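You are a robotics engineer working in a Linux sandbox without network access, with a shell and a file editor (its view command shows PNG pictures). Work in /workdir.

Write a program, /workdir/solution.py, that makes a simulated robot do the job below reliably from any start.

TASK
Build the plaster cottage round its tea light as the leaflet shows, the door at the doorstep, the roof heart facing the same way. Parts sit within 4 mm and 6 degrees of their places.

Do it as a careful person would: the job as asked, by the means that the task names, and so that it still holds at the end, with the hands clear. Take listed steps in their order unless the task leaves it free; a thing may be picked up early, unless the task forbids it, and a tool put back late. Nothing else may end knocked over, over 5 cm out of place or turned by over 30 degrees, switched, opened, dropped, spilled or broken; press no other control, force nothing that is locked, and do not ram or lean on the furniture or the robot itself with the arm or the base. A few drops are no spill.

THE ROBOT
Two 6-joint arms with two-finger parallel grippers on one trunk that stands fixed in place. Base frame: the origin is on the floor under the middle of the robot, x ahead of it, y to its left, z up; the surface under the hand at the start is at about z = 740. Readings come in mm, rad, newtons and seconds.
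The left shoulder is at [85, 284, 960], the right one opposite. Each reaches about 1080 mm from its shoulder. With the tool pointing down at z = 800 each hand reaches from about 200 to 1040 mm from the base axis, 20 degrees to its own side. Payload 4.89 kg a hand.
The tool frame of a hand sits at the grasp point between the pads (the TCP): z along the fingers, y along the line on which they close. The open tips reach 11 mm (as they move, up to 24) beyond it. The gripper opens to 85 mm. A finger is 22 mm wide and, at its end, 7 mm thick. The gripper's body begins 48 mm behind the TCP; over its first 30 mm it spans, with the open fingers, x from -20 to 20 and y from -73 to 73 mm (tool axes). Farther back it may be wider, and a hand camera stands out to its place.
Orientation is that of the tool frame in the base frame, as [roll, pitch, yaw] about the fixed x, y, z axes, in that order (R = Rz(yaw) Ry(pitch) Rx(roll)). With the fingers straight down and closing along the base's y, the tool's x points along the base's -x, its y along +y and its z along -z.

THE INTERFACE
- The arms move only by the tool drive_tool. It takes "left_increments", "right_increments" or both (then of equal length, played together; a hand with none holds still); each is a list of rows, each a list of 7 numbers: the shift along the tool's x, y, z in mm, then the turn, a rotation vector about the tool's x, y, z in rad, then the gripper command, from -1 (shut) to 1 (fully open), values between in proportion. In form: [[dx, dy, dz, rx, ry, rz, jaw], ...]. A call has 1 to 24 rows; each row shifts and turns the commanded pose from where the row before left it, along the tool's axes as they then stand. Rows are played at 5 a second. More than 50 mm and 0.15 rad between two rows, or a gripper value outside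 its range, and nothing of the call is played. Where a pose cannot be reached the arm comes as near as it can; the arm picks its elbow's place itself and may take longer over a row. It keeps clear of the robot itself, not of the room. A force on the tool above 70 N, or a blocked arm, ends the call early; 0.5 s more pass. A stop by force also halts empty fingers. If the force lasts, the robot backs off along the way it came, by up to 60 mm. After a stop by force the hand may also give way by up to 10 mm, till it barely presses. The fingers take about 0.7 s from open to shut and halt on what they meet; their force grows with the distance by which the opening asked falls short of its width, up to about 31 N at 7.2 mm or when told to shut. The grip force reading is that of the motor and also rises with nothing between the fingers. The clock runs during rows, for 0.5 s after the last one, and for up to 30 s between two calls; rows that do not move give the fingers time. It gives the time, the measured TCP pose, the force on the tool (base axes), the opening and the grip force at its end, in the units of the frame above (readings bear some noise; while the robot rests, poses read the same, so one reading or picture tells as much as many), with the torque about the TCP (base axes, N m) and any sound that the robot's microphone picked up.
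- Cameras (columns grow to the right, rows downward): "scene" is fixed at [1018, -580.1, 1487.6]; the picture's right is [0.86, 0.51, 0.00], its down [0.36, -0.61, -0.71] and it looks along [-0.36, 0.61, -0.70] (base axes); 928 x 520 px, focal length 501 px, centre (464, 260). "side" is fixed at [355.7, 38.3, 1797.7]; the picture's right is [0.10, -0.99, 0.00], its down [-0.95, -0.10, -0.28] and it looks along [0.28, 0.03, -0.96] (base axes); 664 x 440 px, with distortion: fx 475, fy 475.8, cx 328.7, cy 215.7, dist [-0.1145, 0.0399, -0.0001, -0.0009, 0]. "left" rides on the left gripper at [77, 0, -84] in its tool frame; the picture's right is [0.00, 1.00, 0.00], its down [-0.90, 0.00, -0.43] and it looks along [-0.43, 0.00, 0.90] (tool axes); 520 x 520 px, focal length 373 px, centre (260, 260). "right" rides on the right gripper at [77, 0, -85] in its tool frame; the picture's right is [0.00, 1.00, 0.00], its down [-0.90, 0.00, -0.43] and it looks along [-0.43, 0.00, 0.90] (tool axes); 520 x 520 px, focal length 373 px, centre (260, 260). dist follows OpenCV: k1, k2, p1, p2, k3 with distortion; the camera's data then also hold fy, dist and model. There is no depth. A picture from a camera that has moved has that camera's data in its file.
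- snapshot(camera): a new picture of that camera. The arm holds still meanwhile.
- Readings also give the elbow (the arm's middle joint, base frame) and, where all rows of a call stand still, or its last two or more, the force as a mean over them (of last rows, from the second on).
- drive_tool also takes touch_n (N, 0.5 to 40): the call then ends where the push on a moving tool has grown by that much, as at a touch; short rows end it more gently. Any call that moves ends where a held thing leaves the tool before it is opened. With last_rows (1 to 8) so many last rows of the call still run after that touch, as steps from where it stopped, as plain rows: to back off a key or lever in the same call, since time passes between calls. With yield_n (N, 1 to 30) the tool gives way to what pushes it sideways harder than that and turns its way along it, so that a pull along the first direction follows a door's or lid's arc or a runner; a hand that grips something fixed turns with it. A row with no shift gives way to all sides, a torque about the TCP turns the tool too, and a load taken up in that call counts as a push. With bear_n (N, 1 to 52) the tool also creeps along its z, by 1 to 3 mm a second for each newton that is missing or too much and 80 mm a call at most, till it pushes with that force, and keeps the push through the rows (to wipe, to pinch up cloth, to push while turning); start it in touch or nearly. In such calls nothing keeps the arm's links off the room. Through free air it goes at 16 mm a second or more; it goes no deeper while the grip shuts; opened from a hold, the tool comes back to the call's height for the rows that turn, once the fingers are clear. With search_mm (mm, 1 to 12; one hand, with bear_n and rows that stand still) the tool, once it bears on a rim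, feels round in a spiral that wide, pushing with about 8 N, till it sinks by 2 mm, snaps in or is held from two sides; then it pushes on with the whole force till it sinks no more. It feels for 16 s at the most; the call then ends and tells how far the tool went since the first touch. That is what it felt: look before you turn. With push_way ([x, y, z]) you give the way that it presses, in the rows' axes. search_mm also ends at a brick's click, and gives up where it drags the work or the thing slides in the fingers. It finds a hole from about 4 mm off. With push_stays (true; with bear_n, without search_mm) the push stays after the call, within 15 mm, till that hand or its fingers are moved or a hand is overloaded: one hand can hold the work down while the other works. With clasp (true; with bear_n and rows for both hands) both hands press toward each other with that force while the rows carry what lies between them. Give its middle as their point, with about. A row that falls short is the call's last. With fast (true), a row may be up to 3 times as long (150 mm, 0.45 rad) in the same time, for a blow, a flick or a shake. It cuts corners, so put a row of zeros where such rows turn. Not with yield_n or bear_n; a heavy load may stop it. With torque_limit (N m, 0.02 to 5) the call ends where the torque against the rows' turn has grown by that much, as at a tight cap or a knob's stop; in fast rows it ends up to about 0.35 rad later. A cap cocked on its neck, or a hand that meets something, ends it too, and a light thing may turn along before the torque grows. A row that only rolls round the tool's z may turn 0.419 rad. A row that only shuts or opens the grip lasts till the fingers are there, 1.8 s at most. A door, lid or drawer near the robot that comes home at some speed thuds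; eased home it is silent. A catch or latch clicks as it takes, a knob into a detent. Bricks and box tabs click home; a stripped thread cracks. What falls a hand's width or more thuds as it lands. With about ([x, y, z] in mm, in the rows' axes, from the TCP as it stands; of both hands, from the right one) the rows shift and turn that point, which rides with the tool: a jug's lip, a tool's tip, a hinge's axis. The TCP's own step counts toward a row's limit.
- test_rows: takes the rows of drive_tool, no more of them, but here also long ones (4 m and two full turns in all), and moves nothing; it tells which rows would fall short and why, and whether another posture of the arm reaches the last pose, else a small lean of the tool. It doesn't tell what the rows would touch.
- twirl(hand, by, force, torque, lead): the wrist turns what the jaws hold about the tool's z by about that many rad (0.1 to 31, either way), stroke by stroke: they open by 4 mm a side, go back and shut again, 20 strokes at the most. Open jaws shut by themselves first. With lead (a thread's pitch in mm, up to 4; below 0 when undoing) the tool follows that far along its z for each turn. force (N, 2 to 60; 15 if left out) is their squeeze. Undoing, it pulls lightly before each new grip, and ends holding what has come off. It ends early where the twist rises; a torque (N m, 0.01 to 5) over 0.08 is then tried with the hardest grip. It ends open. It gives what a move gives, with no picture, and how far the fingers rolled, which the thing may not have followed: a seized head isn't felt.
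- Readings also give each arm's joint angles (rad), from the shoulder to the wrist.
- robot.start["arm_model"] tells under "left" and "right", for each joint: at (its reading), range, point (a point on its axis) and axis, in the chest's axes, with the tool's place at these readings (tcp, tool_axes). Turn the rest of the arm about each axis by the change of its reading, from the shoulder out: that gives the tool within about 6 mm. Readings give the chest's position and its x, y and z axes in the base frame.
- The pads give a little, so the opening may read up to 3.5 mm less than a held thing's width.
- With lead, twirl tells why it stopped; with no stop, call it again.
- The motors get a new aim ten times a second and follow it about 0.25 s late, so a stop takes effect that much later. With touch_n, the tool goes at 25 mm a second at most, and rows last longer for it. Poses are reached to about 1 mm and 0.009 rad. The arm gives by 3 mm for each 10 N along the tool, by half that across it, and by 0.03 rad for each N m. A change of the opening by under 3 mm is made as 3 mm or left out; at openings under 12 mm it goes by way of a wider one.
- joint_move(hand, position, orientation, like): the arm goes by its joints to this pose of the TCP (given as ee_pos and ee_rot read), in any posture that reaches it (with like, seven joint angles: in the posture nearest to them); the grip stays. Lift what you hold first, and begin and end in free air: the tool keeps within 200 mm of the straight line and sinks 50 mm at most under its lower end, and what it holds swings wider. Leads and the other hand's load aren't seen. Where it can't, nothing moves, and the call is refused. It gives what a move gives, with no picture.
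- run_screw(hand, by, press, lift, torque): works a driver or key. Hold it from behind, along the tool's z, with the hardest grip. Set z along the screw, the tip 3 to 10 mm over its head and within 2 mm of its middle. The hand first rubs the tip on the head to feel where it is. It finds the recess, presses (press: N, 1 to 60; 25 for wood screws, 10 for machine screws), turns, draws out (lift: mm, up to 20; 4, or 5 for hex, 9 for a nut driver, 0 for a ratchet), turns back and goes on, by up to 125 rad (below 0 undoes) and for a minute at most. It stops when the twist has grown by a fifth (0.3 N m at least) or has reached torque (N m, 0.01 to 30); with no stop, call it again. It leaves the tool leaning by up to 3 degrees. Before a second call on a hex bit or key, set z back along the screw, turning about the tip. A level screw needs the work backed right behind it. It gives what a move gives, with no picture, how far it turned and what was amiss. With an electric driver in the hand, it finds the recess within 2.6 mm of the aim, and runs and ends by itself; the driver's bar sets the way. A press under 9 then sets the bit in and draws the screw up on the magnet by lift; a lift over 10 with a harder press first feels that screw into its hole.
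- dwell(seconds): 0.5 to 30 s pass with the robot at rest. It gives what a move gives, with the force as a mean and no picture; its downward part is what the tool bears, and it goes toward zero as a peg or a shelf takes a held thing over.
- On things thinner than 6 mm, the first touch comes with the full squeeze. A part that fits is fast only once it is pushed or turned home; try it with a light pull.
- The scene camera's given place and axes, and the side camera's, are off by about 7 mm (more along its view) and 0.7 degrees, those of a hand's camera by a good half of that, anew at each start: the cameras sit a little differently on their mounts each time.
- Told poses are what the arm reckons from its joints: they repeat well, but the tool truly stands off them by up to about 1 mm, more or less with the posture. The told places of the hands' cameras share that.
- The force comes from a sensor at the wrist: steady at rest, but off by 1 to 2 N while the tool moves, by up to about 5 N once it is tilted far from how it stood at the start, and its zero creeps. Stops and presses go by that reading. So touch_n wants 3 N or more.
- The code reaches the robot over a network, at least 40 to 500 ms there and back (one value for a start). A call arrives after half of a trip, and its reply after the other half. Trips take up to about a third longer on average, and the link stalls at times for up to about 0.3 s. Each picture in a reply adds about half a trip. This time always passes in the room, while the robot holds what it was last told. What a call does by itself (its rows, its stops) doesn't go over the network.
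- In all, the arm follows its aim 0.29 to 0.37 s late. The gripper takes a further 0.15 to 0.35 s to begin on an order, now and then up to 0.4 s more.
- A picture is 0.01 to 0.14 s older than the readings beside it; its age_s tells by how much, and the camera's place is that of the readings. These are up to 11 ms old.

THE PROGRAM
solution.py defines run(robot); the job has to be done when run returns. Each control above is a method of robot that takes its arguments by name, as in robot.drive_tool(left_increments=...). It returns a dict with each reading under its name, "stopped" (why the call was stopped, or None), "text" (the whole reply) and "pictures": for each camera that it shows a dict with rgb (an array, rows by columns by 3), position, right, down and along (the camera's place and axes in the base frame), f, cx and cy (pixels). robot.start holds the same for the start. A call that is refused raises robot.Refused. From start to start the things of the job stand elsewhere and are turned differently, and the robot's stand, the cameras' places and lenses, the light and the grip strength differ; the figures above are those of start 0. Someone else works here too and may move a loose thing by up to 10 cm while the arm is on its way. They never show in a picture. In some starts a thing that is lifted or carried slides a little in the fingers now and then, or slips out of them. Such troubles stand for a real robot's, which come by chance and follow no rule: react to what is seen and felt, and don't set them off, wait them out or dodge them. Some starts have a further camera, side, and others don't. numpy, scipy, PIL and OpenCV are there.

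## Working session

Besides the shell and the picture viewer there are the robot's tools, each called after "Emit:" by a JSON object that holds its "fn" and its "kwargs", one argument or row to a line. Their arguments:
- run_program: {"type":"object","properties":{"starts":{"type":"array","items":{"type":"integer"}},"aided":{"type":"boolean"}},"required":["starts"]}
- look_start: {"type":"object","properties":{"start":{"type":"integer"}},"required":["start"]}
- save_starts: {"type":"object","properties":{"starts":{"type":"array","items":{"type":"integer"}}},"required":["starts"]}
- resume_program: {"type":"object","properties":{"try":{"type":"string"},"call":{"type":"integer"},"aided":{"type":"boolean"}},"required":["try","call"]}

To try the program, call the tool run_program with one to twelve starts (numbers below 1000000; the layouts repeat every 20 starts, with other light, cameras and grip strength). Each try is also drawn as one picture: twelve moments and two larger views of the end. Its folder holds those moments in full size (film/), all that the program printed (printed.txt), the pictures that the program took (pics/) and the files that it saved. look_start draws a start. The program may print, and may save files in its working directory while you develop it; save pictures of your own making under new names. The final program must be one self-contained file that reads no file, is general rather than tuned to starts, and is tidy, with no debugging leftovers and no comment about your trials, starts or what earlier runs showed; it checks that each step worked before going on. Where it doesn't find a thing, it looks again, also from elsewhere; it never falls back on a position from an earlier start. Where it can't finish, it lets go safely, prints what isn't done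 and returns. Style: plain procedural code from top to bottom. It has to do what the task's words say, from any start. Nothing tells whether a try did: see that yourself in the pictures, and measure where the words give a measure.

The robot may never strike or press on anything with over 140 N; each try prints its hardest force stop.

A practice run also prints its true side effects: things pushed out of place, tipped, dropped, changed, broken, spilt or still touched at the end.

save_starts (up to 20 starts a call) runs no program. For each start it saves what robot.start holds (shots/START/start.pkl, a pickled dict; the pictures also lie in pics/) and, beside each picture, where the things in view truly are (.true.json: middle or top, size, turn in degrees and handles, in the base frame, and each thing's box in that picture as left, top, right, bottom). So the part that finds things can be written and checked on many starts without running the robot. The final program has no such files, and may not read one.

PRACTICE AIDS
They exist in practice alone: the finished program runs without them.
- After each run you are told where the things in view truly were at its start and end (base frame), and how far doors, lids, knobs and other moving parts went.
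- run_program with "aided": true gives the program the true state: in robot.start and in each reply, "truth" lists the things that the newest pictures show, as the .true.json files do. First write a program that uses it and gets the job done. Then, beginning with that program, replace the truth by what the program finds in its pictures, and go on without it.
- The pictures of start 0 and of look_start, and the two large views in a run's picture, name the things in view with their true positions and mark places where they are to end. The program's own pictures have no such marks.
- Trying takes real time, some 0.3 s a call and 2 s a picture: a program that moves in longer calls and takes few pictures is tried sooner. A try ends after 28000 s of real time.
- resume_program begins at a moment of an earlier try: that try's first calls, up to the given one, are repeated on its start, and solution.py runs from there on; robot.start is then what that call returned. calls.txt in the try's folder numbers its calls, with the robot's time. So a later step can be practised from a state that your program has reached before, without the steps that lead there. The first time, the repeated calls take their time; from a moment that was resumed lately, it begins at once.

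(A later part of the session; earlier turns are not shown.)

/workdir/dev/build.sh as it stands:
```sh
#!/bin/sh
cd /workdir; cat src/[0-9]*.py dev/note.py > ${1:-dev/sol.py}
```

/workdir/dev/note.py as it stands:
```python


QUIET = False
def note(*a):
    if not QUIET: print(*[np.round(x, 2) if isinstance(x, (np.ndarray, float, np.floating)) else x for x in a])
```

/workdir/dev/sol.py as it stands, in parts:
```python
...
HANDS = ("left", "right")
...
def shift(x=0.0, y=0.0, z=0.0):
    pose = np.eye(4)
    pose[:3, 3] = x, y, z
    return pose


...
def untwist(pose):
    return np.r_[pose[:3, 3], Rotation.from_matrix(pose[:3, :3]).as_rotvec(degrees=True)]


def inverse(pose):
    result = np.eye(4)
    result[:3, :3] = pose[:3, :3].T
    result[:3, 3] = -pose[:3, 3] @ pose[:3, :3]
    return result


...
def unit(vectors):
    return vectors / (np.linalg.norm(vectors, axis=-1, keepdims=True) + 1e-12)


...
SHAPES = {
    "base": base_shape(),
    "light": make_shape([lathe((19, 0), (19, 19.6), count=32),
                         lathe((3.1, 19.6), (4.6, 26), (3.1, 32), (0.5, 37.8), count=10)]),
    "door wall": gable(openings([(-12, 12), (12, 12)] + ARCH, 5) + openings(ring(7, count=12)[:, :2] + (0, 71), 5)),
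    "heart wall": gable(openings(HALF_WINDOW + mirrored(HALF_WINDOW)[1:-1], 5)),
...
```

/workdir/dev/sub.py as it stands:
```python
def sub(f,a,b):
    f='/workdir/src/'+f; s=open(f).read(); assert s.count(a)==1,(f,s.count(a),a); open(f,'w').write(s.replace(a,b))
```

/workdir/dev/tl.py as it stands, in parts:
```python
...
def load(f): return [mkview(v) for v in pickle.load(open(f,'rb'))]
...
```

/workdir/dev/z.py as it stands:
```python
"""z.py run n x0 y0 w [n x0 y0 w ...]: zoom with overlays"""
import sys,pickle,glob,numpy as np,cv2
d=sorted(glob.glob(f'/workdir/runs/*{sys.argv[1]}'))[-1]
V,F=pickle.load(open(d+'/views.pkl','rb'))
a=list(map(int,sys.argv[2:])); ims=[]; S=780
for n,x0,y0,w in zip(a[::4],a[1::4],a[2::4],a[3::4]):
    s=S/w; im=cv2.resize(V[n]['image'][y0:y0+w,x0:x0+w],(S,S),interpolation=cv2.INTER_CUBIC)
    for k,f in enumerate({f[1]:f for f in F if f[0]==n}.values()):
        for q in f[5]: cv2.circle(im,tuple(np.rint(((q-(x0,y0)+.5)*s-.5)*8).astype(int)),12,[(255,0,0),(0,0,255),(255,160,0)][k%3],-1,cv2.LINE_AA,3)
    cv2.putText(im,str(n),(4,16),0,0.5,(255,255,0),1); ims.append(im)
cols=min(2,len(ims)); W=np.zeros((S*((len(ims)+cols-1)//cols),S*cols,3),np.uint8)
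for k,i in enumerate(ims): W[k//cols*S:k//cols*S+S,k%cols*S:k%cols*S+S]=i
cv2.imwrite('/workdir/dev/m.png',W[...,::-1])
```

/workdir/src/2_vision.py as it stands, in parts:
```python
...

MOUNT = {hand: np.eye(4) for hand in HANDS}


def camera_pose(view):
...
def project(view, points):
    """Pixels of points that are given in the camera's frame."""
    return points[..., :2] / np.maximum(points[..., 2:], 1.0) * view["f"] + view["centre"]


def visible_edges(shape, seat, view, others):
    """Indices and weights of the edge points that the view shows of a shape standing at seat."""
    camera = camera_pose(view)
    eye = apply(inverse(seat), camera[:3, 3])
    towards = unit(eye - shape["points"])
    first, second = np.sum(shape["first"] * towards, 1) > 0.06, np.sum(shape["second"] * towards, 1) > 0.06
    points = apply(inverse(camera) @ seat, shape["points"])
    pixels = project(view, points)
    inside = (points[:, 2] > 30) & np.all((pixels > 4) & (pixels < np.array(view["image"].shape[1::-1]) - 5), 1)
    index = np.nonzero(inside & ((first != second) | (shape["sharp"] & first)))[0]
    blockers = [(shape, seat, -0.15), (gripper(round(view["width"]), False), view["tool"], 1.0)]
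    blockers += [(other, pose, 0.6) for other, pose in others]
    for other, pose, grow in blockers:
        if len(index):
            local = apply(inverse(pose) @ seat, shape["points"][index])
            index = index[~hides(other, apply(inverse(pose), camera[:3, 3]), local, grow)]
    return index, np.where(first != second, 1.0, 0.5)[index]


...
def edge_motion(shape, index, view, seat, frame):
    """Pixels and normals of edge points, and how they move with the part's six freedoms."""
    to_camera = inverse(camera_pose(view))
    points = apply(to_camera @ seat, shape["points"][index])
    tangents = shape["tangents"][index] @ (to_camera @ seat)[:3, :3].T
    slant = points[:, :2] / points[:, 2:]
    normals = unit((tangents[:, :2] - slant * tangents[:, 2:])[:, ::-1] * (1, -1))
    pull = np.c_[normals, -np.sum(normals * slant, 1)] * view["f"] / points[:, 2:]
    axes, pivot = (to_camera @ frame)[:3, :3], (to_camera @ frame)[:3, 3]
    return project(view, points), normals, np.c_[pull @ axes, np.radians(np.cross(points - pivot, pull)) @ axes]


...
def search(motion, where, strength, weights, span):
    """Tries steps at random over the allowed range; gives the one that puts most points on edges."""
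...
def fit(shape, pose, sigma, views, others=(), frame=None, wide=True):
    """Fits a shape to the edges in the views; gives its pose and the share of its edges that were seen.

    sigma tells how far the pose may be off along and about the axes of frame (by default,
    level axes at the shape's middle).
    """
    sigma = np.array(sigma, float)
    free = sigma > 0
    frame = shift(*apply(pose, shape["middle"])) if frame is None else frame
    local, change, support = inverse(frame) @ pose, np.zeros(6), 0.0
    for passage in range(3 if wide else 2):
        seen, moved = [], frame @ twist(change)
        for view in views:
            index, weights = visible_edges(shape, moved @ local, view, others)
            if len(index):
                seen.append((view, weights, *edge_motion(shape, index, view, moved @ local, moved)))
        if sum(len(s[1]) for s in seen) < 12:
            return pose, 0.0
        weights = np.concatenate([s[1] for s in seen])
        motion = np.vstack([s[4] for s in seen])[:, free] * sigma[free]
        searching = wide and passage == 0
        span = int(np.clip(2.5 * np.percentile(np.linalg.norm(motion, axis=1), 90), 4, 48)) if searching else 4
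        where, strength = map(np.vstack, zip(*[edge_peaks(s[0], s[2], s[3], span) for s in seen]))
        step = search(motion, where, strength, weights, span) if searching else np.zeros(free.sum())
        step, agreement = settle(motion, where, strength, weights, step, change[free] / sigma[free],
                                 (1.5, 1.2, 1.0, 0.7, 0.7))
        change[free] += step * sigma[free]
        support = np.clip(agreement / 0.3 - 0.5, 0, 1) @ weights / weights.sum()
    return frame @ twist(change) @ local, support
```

View /workdir/dev/m.png

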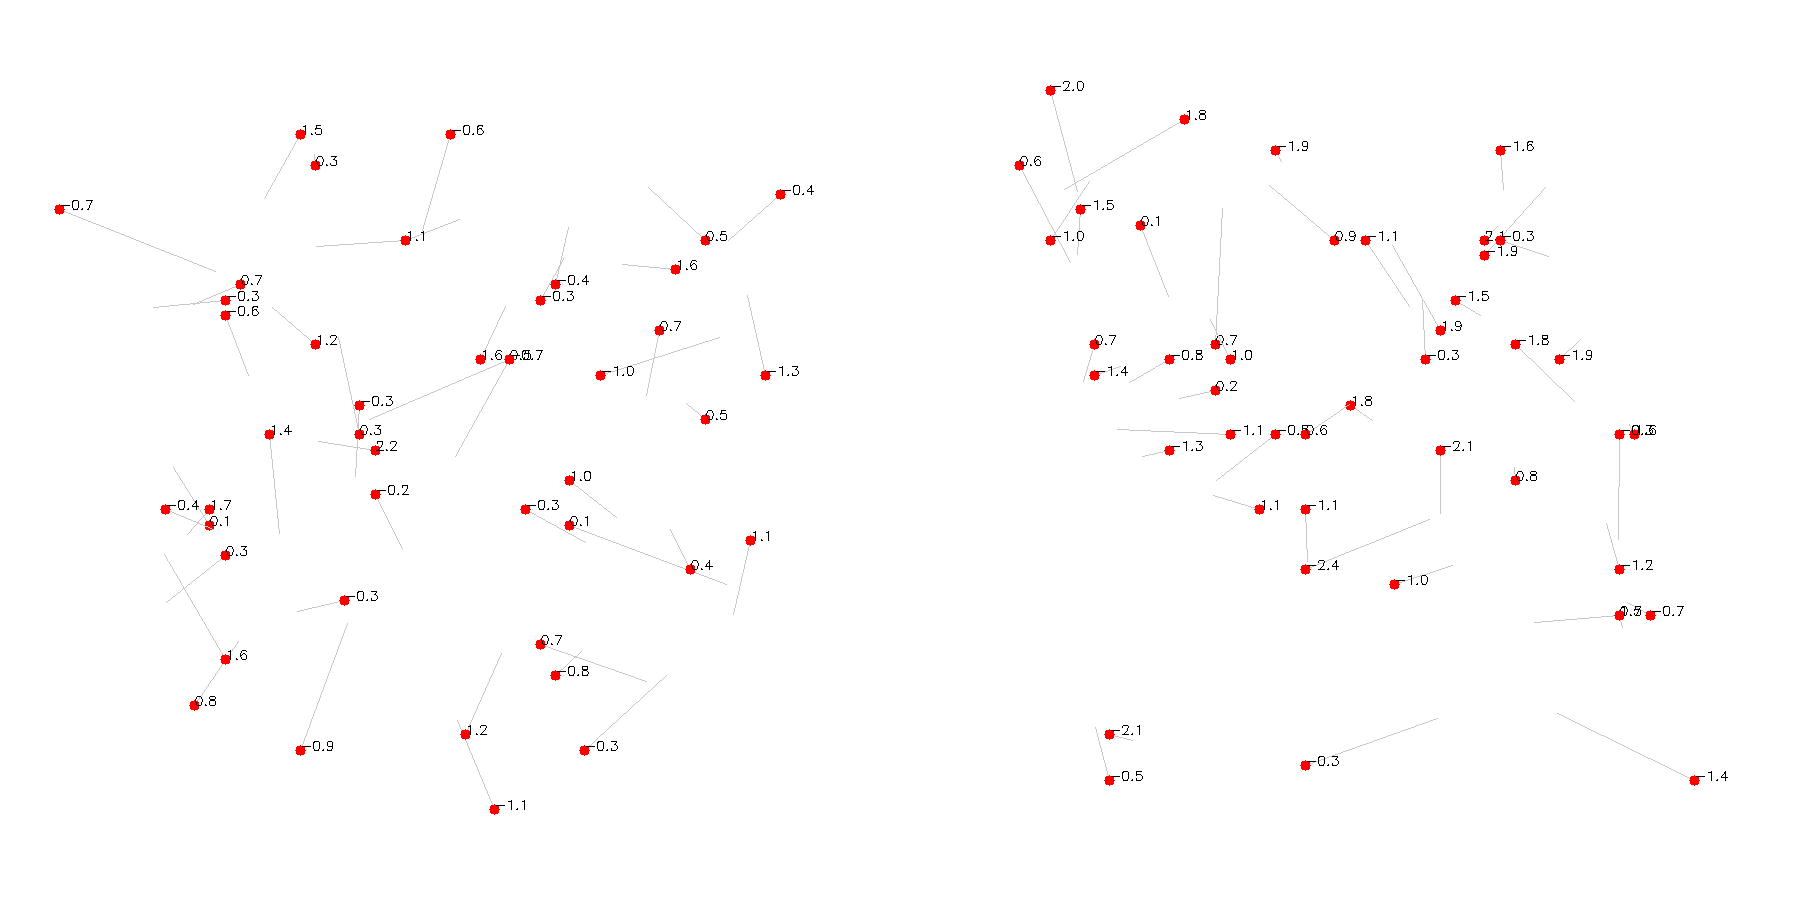

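```bash
cd /workdir; cp src/2_vision.py dev/2_vision_old.py; cd dev; python3 - <<'E'
from sub import sub
sub('2_vision.py','''    first, second = np.sum(shape["first"] * towards, 1) > 0.06, np.sum(shape["second"] * towards, 1) > 0.06
''','''    first, second = np.sum(shape["first"] * towards, 1), np.sum(shape["second"] * towards, 1)
    outline = first * second < 0
''')
sub('2_vision.py','''((first != second) | (shape["sharp"] & first)))[0]''','''(outline | (shape["sharp"] & (first > 0) & (first + second > 0.3))))[0]''')
sub('2_vision.py','''    return index, np.where(first != second, 1.0, 0.5)[index]''','''    foreshortening = np.linalg.norm(np.cross(shape["tangents"], towards), axis=1)
    return index, (np.where(outline, 1.0, 0.5) * foreshortening)[index]''')
sub('2_vision.py','''    """Pixels and normals of edge points, and how they move with the part's six freedoms."""''','''    """Pixels and normals of edge points, and how they move with the part's six freedoms and with blur."""''')
sub('2_vision.py','''    return project(view, points), normals, np.c_[pull @ axes, np.radians(np.cross(points - pivot, pull)) @ axes]''',
'''    outward = np.sum((shape["first"] + shape["second"])[index] @ (to_camera @ seat)[:3, :3].T * unit(pull), 1)
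    return project(view, points), normals, np.c_[pull @ axes, np.radians(np.cross(points - pivot, pull)) @ axes,
                                                 np.clip(2 * outward, -1, 1)]''')
sub('2_vision.py','''    sigma = np.array(sigma, float)''','''    sigma = np.r_[sigma, SPREAD]''')
sub('2_vision.py','''np.zeros(6), 0.0''','''np.zeros(7), 0.0''')
sub('2_vision.py','''        step = search(motion, where, strength, weights, span) if searching''','''        where -= np.concatenate([s[4][:, 6:] for s in seen]) * change[6]
        step = search(motion, where, strength, weights, span) if searching''')
sub('2_vision.py','''MOUNT = {hand: np.eye(4) for hand in HANDS}
''','''MOUNT = {hand: np.eye(4) for hand in HANDS}
SPREAD = 0.3  # pixels by which blur may move all outlines outward
''')
E
cd ..; sh dev/build.sh; cat > dev/h2.py <<'E'
from tl import *
def loadrun(name):
    d=sorted(glob.glob(f'/workdir/runs/*{name}'))[-1]
    V,F=pickle.load(open(d+'/views.pkl','rb'))
    seqs=[]; last=None
    for v in V:
        v['image']=v['image'].astype(np.float32)
        if v['held']:
            if last is None: seqs.append([])
            seqs[-1].append(v)
        last=v['held'] or None
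    return V,F,seqs
def others_of(v,kind):
    o=[]; skip=False
    held=v['tool']@v['held'][v['hand']][1]
    loose=[i for i,(k,p,s) in enumerate(v['things']) if k==kind and not s]
    return [(SHAPES[k],p) for i,(k,p,s) in enumerate(v['things']) if i not in loose]
if __name__=='__main__':
  for name in sys.argv[2:]:
    V,F,seqs=loadrun(name)
    for seq in seqs:
        h=seq[0]['hand']; kind,first=seq[0]['held'][h]; MOUNT[h]=seq[0]['mount']; shape=SHAPES[kind]
        if sys.argv[1]!='all' and sys.argv[1] not in kind: continue
        print(name,kind,h)
        for v in seq:
            o=others_of(v,kind); T=v['tool']; fr=T@shift(z=12)
            a,sa=fit(shape,T@first,(0.7,0.6,0,0.2,0,0.3),[v],o,fr)
            b,sb=fit(shape,a,(3,0,3,0,4,0),[v],o,fr)
            print('  ',v['n'],f'{sa:.2f}',untwist(inverse(T@first)@a),f'{sb-sa:+.2f}',untwist(inverse(T@first)@b)[[0,2,4]])
E
OMP_NUM_THREADS=1 python3 dev/h2.py wall 016_start7 016_start2 > dev/o1.txt & OMP_NUM_THREADS=1 python3 dev/h2.py wall 016_start1 016_start3 > dev/o2.txt; wait; cat dev/o1.txt dev/o2.txt | tr -s ' '
```

```text
016_start7 door wall left
 26 0.96 [-0.44 0.23 -0.07 0.18 0. -0.17] -0.03 [-2.57 0.13 1.22]
 27 0.91 [-0.39 0.27 -0.06 0.2 -0. -0.17] +0.01 [-0.68 0.3 0.06]
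 28 0.96 [-0.42 0.33 -0.06 0.23 -0. -0.17] +0.01 [-0.69 0.33 0.04]
 29 0.98 [-0.41 0.34 -0.06 0.24 0. -0.18] +0.02 [-0.72 0.41 0.03]
 30 0.99 [-0.41 0.21 -0.06 0.18 -0. -0.1 ] +0.01 [-0.57 0.34 -0.05]
016_start7 heart wall left
 33 0.93 [ 0.95 -0.35 -0.15 0.07 -0. -0.05] +0.00 [ 0.28 -0.1 0.49]
 34 0.92 [ 0.86 -0.25 -0.13 0.11 -0. 0.12] +0.02 [ 1.26 0.1 -0.16]
 35 0.93 [ 0.84 -0.2 -0.13 0.12 -0. 0.09] -0.00 [ 1.28 0.23 -0.13]
 36 0.94 [ 0.88 -0.36 -0.14 0.05 0. 0.18] -0.02 [ 4.52 -0.05 -2.2 ]
 37 0.96 [ 0.89 -0.36 -0.14 -0.17 0. -0.04] +0.01 [ 1.2 0.07 -0.09]
 38 0.93 [ 0.93 -0.41 -0.14 -0.19 -0. -0.04] +0.01 [1.1 0.1 0.02]
 39 0.93 [ 0.89 -0.43 -0.14 -0.08 -0. 0.12] +0.01 [ 1.28 -0.11 -0.22]
 40 0.92 [ 0.89 -0.16 -0.14 0.13 -0. 0.13] -0.00 [ 1. -0.03 0.01]
016_start7 side wall left
 43 0.99 [-0.34 0.08 -0. 0.08 0. -0.16] +0.00 [-0.73 0.32 0.12]
 44 0.99 [-0.14 0.33 -0. 0.16 0. -0.04] -0.00 [-0.43 0.1 0.33]
 45 0.96 [-0.15 0.03 -0. 0.03 0. -0.02] +0.01 [-0.32 -0.06 0.36]
 46 0.99 [ 0.04 0.31 0. 0.09 -0. 0. ] -0.01 [ 0.42 -0.25 -0.75]
016_start7 side wall left
 49 0.96 [-0.32 0.35 0. -0.03 0. -0.08] -0.00 [ 0.56 -0.62 -1.12]
 50 1.00 [-0.61 -0.09 0. -0.08 0. 0.17] -0.01 [-1.09 0.3 0.33]
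 51 1.00 [-0.63 -0.09 0. -0.07 0. 0.17] -0.00 [-1.08 0.29 0.31]
 52 0.92 [-0.44 0.04 0. -0.08 -0. -0.01] -0.00 [ 0.17 -0.38 -0.86]
 53 0.93 [-0.44 0.18 0. 0.02 0. 0.03] +0.00 [ 0.37 -0.54 -0.97]
 54 0.92 [ 0.32 0.37 -0. 0.11 -0. 0.05] +0.07 [ 2.27 -0.62 -3.12]
016_start2 door wall left
 30 0.96 [-1.4 -0.42 0.23 0.28 0. 0.36] -0.02 [-1.04 0.96 -0.08]
 31 0.91 [-1.43 -0.34 0.23 0.31 0. 0.37] +0.01 [-0.92 0.87 -0.24]
 32 0.95 [-1.44 -0.39 0.23 0.29 -0. 0.33] +0.01 [-1.01 0.94 -0.15]
016_start2 heart wall left
 35 0.96 [ 1.48 0.53 0.23 -0.21 -0. 0.28] -0.01 [ 1.28 0.79 -0. ]
 36 0.89 [ 1.49 0.58 0.24 -0.16 -0. 0.16] +0.02 [0.96 0.76 0.28]
 37 0.94 [ 1.48 0.56 0.24 -0.19 -0. 0.18] +0.02 [-0.21 0.75 0.97]
 38 0.95 [ 1.49 0.49 0.24 -0.22 0. 0.18] +0.02 [1.11 0.84 0.14]
 39 0.96 [ 1.5 0.45 0.24 -0.23 -0. 0.25] +0.02 [1.2 0.84 0.08]
 40 0.96 [ 1.5 0.49 0.24 -0.22 0. 0.15] +0.01 [1.05 0.73 0.21]
 41 0.86 [ 0.96 0.48 0.15 -0.13 -0. 0.13] +0.10 [ 2.84 1.32 -1.46]
016_start2 side wall left
 44 1.00 [-1.25 -0.47 -0.01 0.09 -0. 0.04] +0.00 [-1.42 0.17 0.09]
 45 0.98 [-1.04 -0.34 -0.01 0.07 0. 0.17] +0.01 [-0.86 1.17 -0.33]
 46 0.98 [-1.1 -0.37 -0.01 0.06 0. 0.15] +0.02 [-1.12 0.34 0.1 ]
 47 0.93 [-0.97 -0.51 -0.01 0.01 0. -0.04] +0.06 [-1.48 0.22 0.35]
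016_start2 side wall left
 50 0.99 [ 1.36 0.58 -0.01 0.04 -0. -0.06] +0.01 [1.21 0.33 0.14]
 51 0.99 [ 1.29 0.32 -0.01 -0.02 -0. 0.06] -0.00 [ 1.38 0.18 -0.07]
 52 1.00 [ 1.27 0.48 -0.01 0.04 -0. 0.02] -0.00 [ 1.33 0.3 -0.13]
 53 0.92 [ 1.2 0.53 -0.01 -0.01 0. -0.03] +0.04 [ 2.15 -0.2 -0.53]
 54 0.91 [ 1.21 0.49 -0.01 -0.01 -0. 0. ] +0.03 [ 1.95 -0.12 -0.41]
016_start1 door wall left
 28 0.98 [ 1.2 -0.42 0.19 0.18 -0. -0.09] -0.00 [0.64 0.61 0.31]
 29 0.87 [ 1.29 -0.65 0.2 0.07 0. 0.09] -0.01 [1.03 0.53 0.14]
 30 0.96 [ 1.24 -0.58 0.2 0.1 0. 0.03] +0.01 [-1.2 0.59 1.47]
 31 0.97 [ 1.28 -0.71 0.2 -0.11 -0. 0.19] +0.02 [0.64 0.73 0.39]
 32 0.89 [ 1.3 -0.71 0.21 -0.11 -0. 0.22] +0.10 [0.27 0.69 0.72]
 33 0.83 [ 0.22 -0.72 0.04 -0.1 0. 0.15] +0.14 [-0.25 0.65 1.21]
016_start1 heart wall left
 36 0.97 [ 1.21 -0.45 0.2 0.17 -0. -0.05] +0.00 [ 1.23 0.56 -0.04]
 37 0.87 [ 1.33 -0.74 0.22 0.06 0. 0.09] +0.00 [1.18 0.65 0.05]
 38 0.91 [ 1.31 -0.66 0.21 0.09 -0. 0.03] +0.03 [-1.27 0.59 1.55]
016_start1 side wall left
 41 0.93 [ 0.64 -0.58 0. 0.08 0. 0.18] +0.06 [ 1.3 0.26 -0.56]
 42 0.89 [ 1.08 -0.55 0. 0.07 -0. 0.09] +0.01 [0.87 0.35 0.28]
 43 0.88 [ 1.04 -0.57 0. 0.08 0. 0.12] +0.02 [0.85 0.35 0.27]
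 44 0.84 [ 0.47 -0.63 0. 0.01 -0. 0.1 ] +0.06 [ 1.86 -0.09 -0.93]
016_start1 side wall left
 47 0.92 [ 0.97 -0.53 -0. 0.04 0. 0.02] +0.05 [ 1.78 0.06 -0.5 ]
 48 0.83 [ 1.22 -0.6 -0. 0.01 0. 0.03] +0.06 [1.32 0.2 0.29]
 49 0.84 [ 1.16 -0.69 -0. -0.01 -0. 0.1 ] +0.07 [1.28 0.24 0.31]
 50 0.89 [ 0.9 -0.63 -0. 0.01 -0. 0.11] +0.09 [ 2.66 -0.42 -1.03]
016_start3 door wall left
 26 0.97 [-0.25 0.81 -0.04 0.09 0. -0.1 ] +0.01 [-0.16 0.32 -0.17]
 27 0.89 [-0.25 0.81 -0.04 0.09 0. -0.11] +0.00 [-0.8 0.4 0.28]
 28 0.95 [-0.22 0.86 -0.03 0.11 0. -0.08] +0.00 [-0.79 0.16 0.33]
 29 0.92 [-0.08 0.78 -0.01 0. 0. 0.04] +0.04 [-0.84 -0.01 0.54]
016_start3 heart wall left
 32 0.98 [ 0.53 -0.81 -0.08 0.01 0. -0.14] +0.00 [0.53 0.36 0.14]
 33 0.93 [ 0.44 -0.77 -0.07 0.03 -0. -0.07] +0.01 [ 0.83 0.2 -0.19]
 34 0.92 [ 0.45 -0.76 -0.07 0.03 0. 0.03] +0.01 [ 2.35 0.11 -1.16]
016_start3 side wall left
 37 0.99 [ 0.44 -0.86 0. 0.06 0. -0.16] +0.00 [-0.21 -0.33 0.53]
 38 0.97 [ 0.18 -0.69 0. 0.05 0. -0.02] +0.00 [ 0.25 -0.16 -0.21]
 39 0.97 [ 0.16 -0.68 0. 0.05 -0. -0.06] +0.00 [ 0.21 -0.19 -0.2 ]
 40 0.88 [ 0.04 -0.79 0. 0.01 0. -0.14] +0.02 [-1.11 -0.88 1.02]
 41 0.94 [ 0.06 -0.78 0. 0.01 0. -0.11] -0.00 [-0.32 -0.38 0.55]
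016_start3 side wall left
 44 0.98 [-0.06 0.79 -0. 0.04 0. -0.06] +0.01 [ 0.36 -0.46 -0.68]
 45 1.00 [-0.2 0.68 -0. 0.01 -0. 0.01] +0.00 [-0.42 -0.17 0.35]
 46 0.97 [-0.05 0.65 -0. 0. -0. -0.01] +0.03 [-0.37 -0.28 0.36]
 47 0.91 [ 0.51 0.66 0. -0.05 0. -0.07] +0.08 [-1.12 -0.23 1.32]
 48 0.92 [-0.27 0.74 -0. -0.01 0. -0.11] +0.08 [-0.53 -0.48 0.44]
```

```bash
cd /workdir; python3 - <<'E'
import json,glob
for s in range(20):
    for h in ('left','right'):
        j=json.load(open(f'shots/{s}/pics/000_{h}.json'))
        if s<2 or 'dist' in j: print(s,h,j)
E
grep -h calibrate runs/016_start[123]/log.txt; python3 dev/z.py 016_start2 49 130 60 300 50 130 60 300 34 130 60 300 35 130 60 300
```

```text
0 left {'position': [525.5, 382.0, 1149.3], 'right': [0.0003, 1.0, 0.0011], 'down': [0.9021, -0.0008, 0.4316], 'along': [0.4316, 0.0009, -0.9021], 'f': 373.2, 'cx': 260.0, 'cy': 260.0, 'age_s': 0.026}
0 right {'position': [550.2, -259.9, 1116.9], 'right': [0.0004, 1.0, 0.0014], 'down': [0.9024, -0.0009, 0.431], 'along': [0.431, 0.0011, -0.9024], 'f': 373.2, 'cx': 260.0, 'cy': 260.0, 'age_s': 0.053}
1 left {'position': [469.0, 358.5, 1085.8], 'right': [0.0003, 1.0, -0.0004], 'down': [0.9028, -0.0002, 0.43], 'along': [0.43, -0.0005, -0.9028], 'f': 373.2, 'cx': 260.0, 'cy': 260.0, 'age_s': 0.11}
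1 right {'position': [535.8, -197.4, 1114.6], 'right': [0.0004, 1.0, -0.0007], 'down': [0.9022, -0.0, 0.4314], 'along': [0.4314, -0.0008, -0.9022], 'f': 373.2, 'cx': 260.0, 'cy': 260.0, 'age_s': 0.118}
calibrate left 5 [-4.57  3.24 -6.22  0.34  0.34  0.22  2.32  0.56 -0.28] 0.17
calibrate left 9 [-4.4   2.31 -6.18  0.22  0.33  0.17 -0.12  0.21  0.06] 0.18
calibrate right 5 [ 1.1   0.51 -5.8   0.32  0.3  -0.24  1.32  0.7   0.  ] 0.15
calibrate right 9 [ 1.25  0.1  -6.14  0.27  0.29 -0.25 -0.19 -0.03  0.  ] 0.15
calibrate left 5 [-4.89  1.04 -1.95 -0.13  0.03  0.11  5.59 -0.57  0.23] 0.17
calibrate left 9 [-4.78  0.89 -2.07 -0.15  0.02  0.11  0.07 -0.01  0.04] 0.17
calibrate right 3 [ 0.16  2.21  4.29 -0.37 -0.05 -0.12  0.66  1.09 -0.12] 0.16
calibrate right 7 [-1.41  3.63  4.39 -0.21  0.11 -0.08  0.08 -0.14  0.05] 0.17
calibrate left 5 [ 3.76  4.4   6.37  0.11  0.02 -0.26 -5.68  6.45 -0.17] 0.16
calibrate left 9 [ 3.54  3.51  6.11 -0.01  0.06 -0.27 -0.17  0.13  0.06] 0.23
calibrate right 5 [ 3.65  4.48  6.18 -0.57  0.3   0.17  0.35  0.33  0.01] 0.2
calibrate right 8 [ 3.16  5.46  5.9  -0.44  0.35  0.15 -0.31 -0.04  0.03] 0.19
```

View /workdir/dev/m.png

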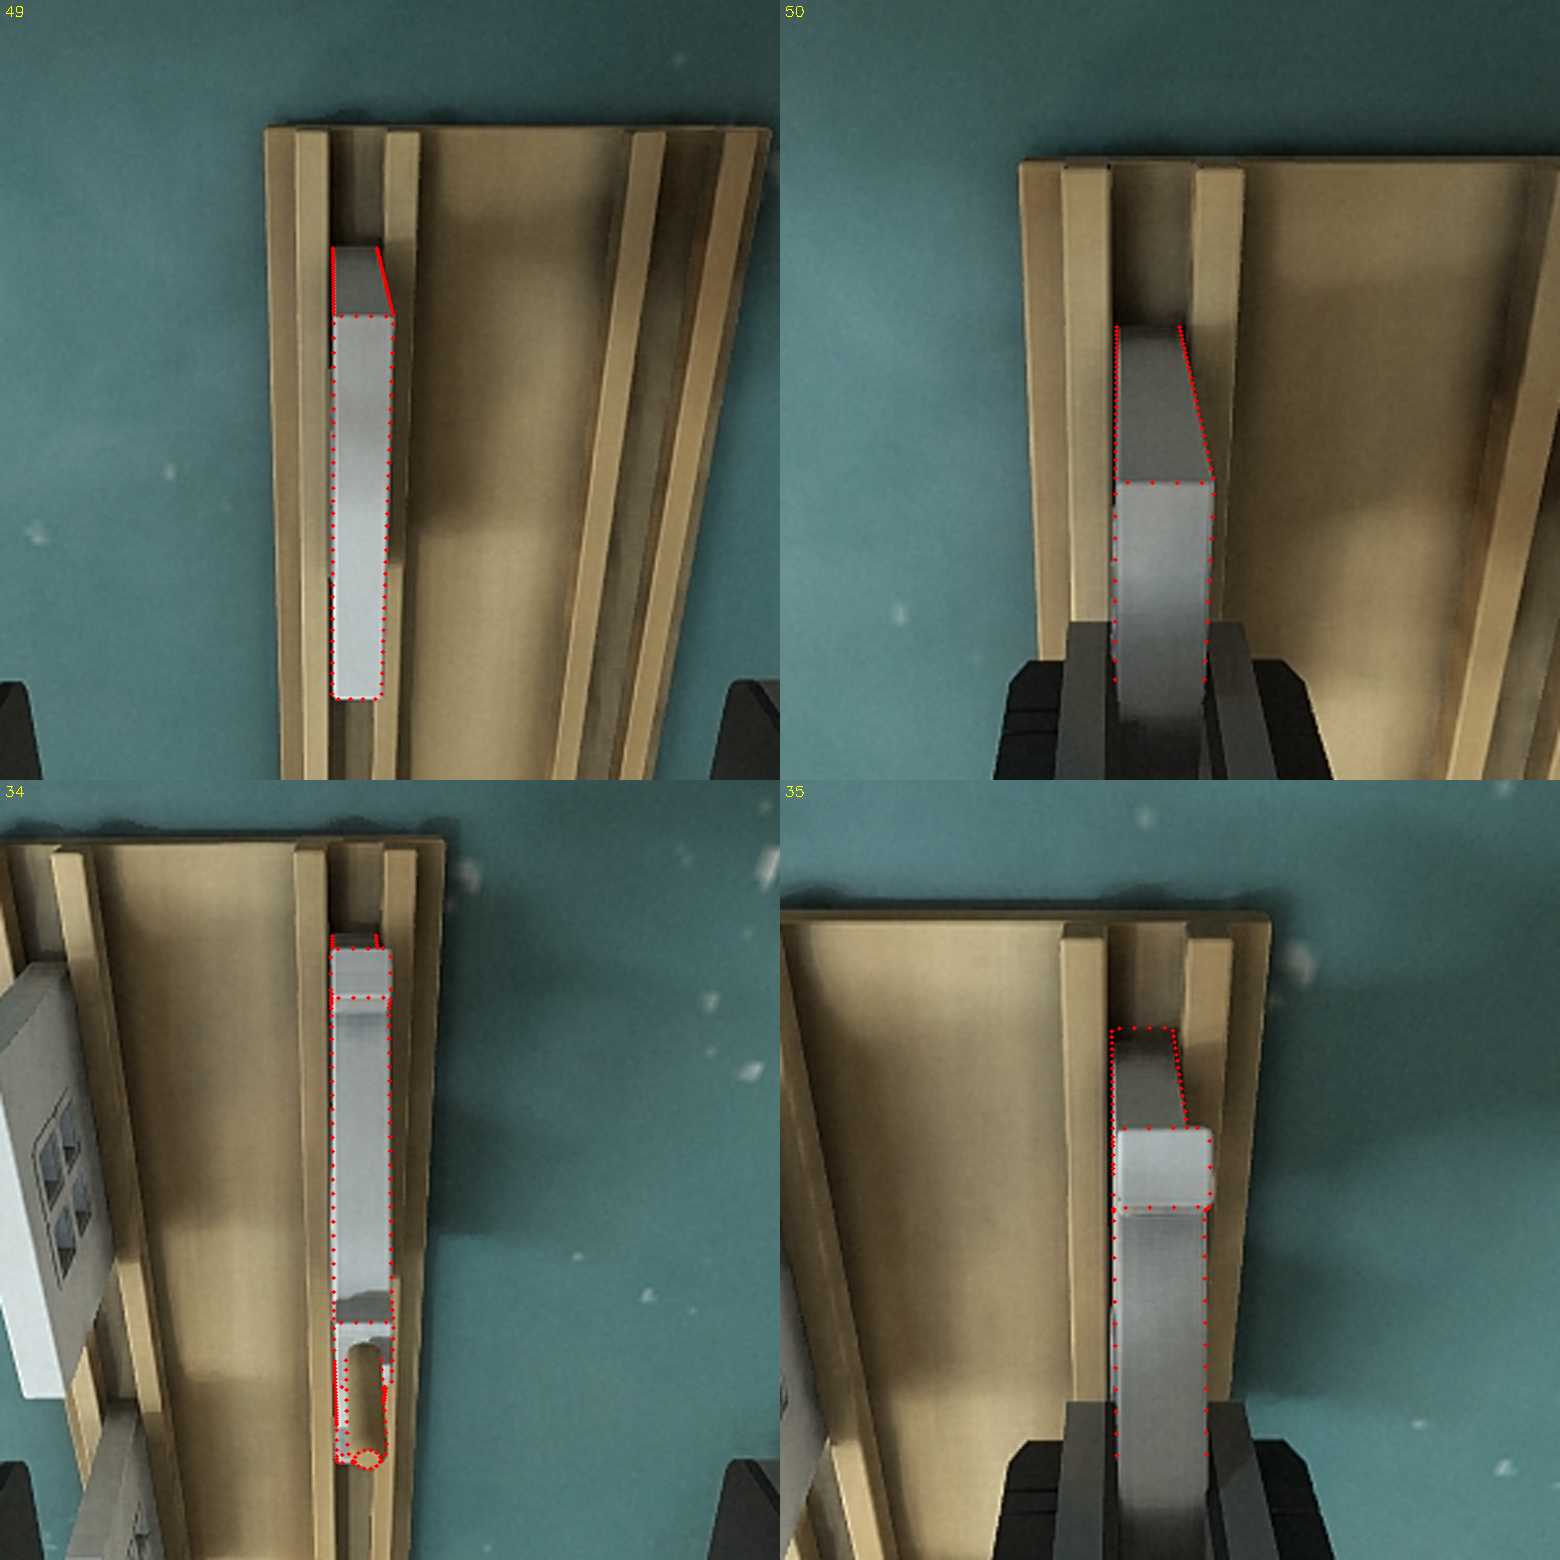

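```bash
cd /workdir; cat > dev/h3.py <<'E'
from h2 import *
for name in sys.argv[1:]:
    V,F,seqs=loadrun(name)
    for seq in seqs:
        h=seq[0]['hand']; kind,first=seq[0]['held'][h]; MOUNT[h]=seq[0]['mount']; shape=SHAPES[kind]
        if 'wall' not in kind: continue
        a,b=V[seq[0]['n']-1],seq[0]
        rack=[p for k,p,s in a['things'] if k=='rack'][0]
        wall=[f for f in F if f[0]==a['n']][0][4]
        o=[(SHAPES[k],p) for k,p,s in a['things'] if k!='rack']
        res=[]
        for v in (a,b):
            r,s=fit(SHAPES['rack'],rack,(2,2,0,0,0,1),[v],o)
            w,s2=fit(shape,wall,(2,2,0,0,0,1),[v],[(SHAPES['rack'],rack)])
            res.append((r,w))
        tl_=inverse(b['tool'])[:3,:3]
        print(name,kind,'rack moved (tool axes)',tl_@(res[1][0][:3,3]-res[0][0][:3,3]),'wall',tl_@(res[1][1][:3,3]-res[0][1][:3,3]),'first vs prefit',tl_@((b['tool']@first)[:3,3]-wall[:3,3]), 'LENS',(inverse(b['tool'])@b['camera'])[:3,3])
E
OMP_NUM_THREADS=1 python3 dev/h3.py 016_start7 016_start2 016_start1 016_start3
```

```text
016_start7 door wall rack moved (tool axes) [-0.39 -0.17  0.06] wall [-0.34 -1.23  0.05] first vs prefit [-0.75 -0.63 -0.03] LENS [ 77.7   0.4 -85. ]
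016_start7 heart wall rack moved (tool axes) [ 0.21  0.04 -0.03] wall [-0.14  1.45  0.02] first vs prefit [-1.05  0.71  0.11] LENS [ 77.7   0.4 -85. ]
016_start7 side wall rack moved (tool axes) [-0.3  -0.33  0.  ] wall [ 0.03 -0.69  0.  ] first vs prefit [-0.29 -0.75 -0.03] LENS [ 77.7   0.4 -85. ]
016_start7 side wall rack moved (tool axes) [-0.44 -0.17 -0.  ] wall [-0.22  1.04  0.  ] first vs prefit [-1.01  0.74  0.1 ] LENS [ 77.7   0.4 -85. ]
016_start2 door wall rack moved (tool axes) [-0.1  -0.19  0.02] wall [-0.18  1.39  0.03] first vs prefit [ 1.35  0.09 -0.04] LENS [ 75.9    0.59 -84.9 ]
016_start2 heart wall rack moved (tool axes) [-0.19  0.32  0.03] wall [-0.2   1.32  0.03] first vs prefit [ 1.37  0.36 -0.01] LENS [ 75.9    0.59 -84.9 ]
016_start2 side wall rack moved (tool axes) [-0.12  0.14 -0.  ] wall [-0.21  1.02 -0.  ] first vs prefit [1.11 0.3  0.03] LENS [ 75.9    0.59 -84.9 ]
016_start2 side wall rack moved (tool axes) [-0.37  0.43 -0.  ] wall [-0.28  0.39 -0.  ] first vs prefit [ 1.33 -0.21 -0.03] LENS [ 75.9    0.59 -84.9 ]
016_start1 door wall rack moved (tool axes) [ 0.65 -0.45 -0.1 ] wall [-0.41 -1.3   0.06] first vs prefit [ 0.95 -0.35  0.27] LENS [ 76.07  -0.49 -84.95]
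016_start1 heart wall rack moved (tool axes) [-0.29 -0.13  0.05] wall [-0.23 -1.38  0.04] first vs prefit [ 1.25 -0.78  0.33] LENS [ 76.07  -0.49 -84.95]
016_start1 side wall rack moved (tool axes) [-0.54 -0.18 -0.  ] wall [-0.29 -0.83 -0.  ] first vs prefit [ 1.31 -0.18  0.14] LENS [ 76.07  -0.49 -84.95]
016_start1 side wall rack moved (tool axes) [-0.62 -0.08 -0.  ] wall [-0.2  -1.05 -0.  ] first vs prefit [ 1.26 -0.44  0.12] LENS [ 76.07  -0.49 -84.95]
016_start3 door wall rack moved (tool axes) [-0.18 -0.16  0.03] wall [-0.46 -0.43  0.07] first vs prefit [-0.55 -0.79  0.05] LENS [ 76.8    0.91 -84.8 ]
016_start3 heart wall rack moved (tool axes) [ 0.21 -0.09 -0.03] wall [ 0.01  0.36 -0.  ] first vs prefit [-0.45 -0.81  0.18] LENS [ 76.8    0.91 -84.8 ]
016_start3 side wall rack moved (tool axes) [-0.33  0.03 -0.  ] wall [0.09 0.37 0.  ] first vs prefit [-0.18 -0.45  0.02] LENS [ 76.8    0.91 -84.8 ]
016_start3 side wall rack moved (tool axes) [-0.13  0.18  0.  ] wall [ 0.01 -0.03  0.  ] first vs prefit [-0.34 -0.97  0.03] LENS [ 76.8    0.91 -84.8 ]
```

```bash
cd /workdir; python3 dev/z.py 016_start7 22 130 150 260 87 130 150 260 105 130 150 260 83 60 60 420
```

```text
(no output)
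```

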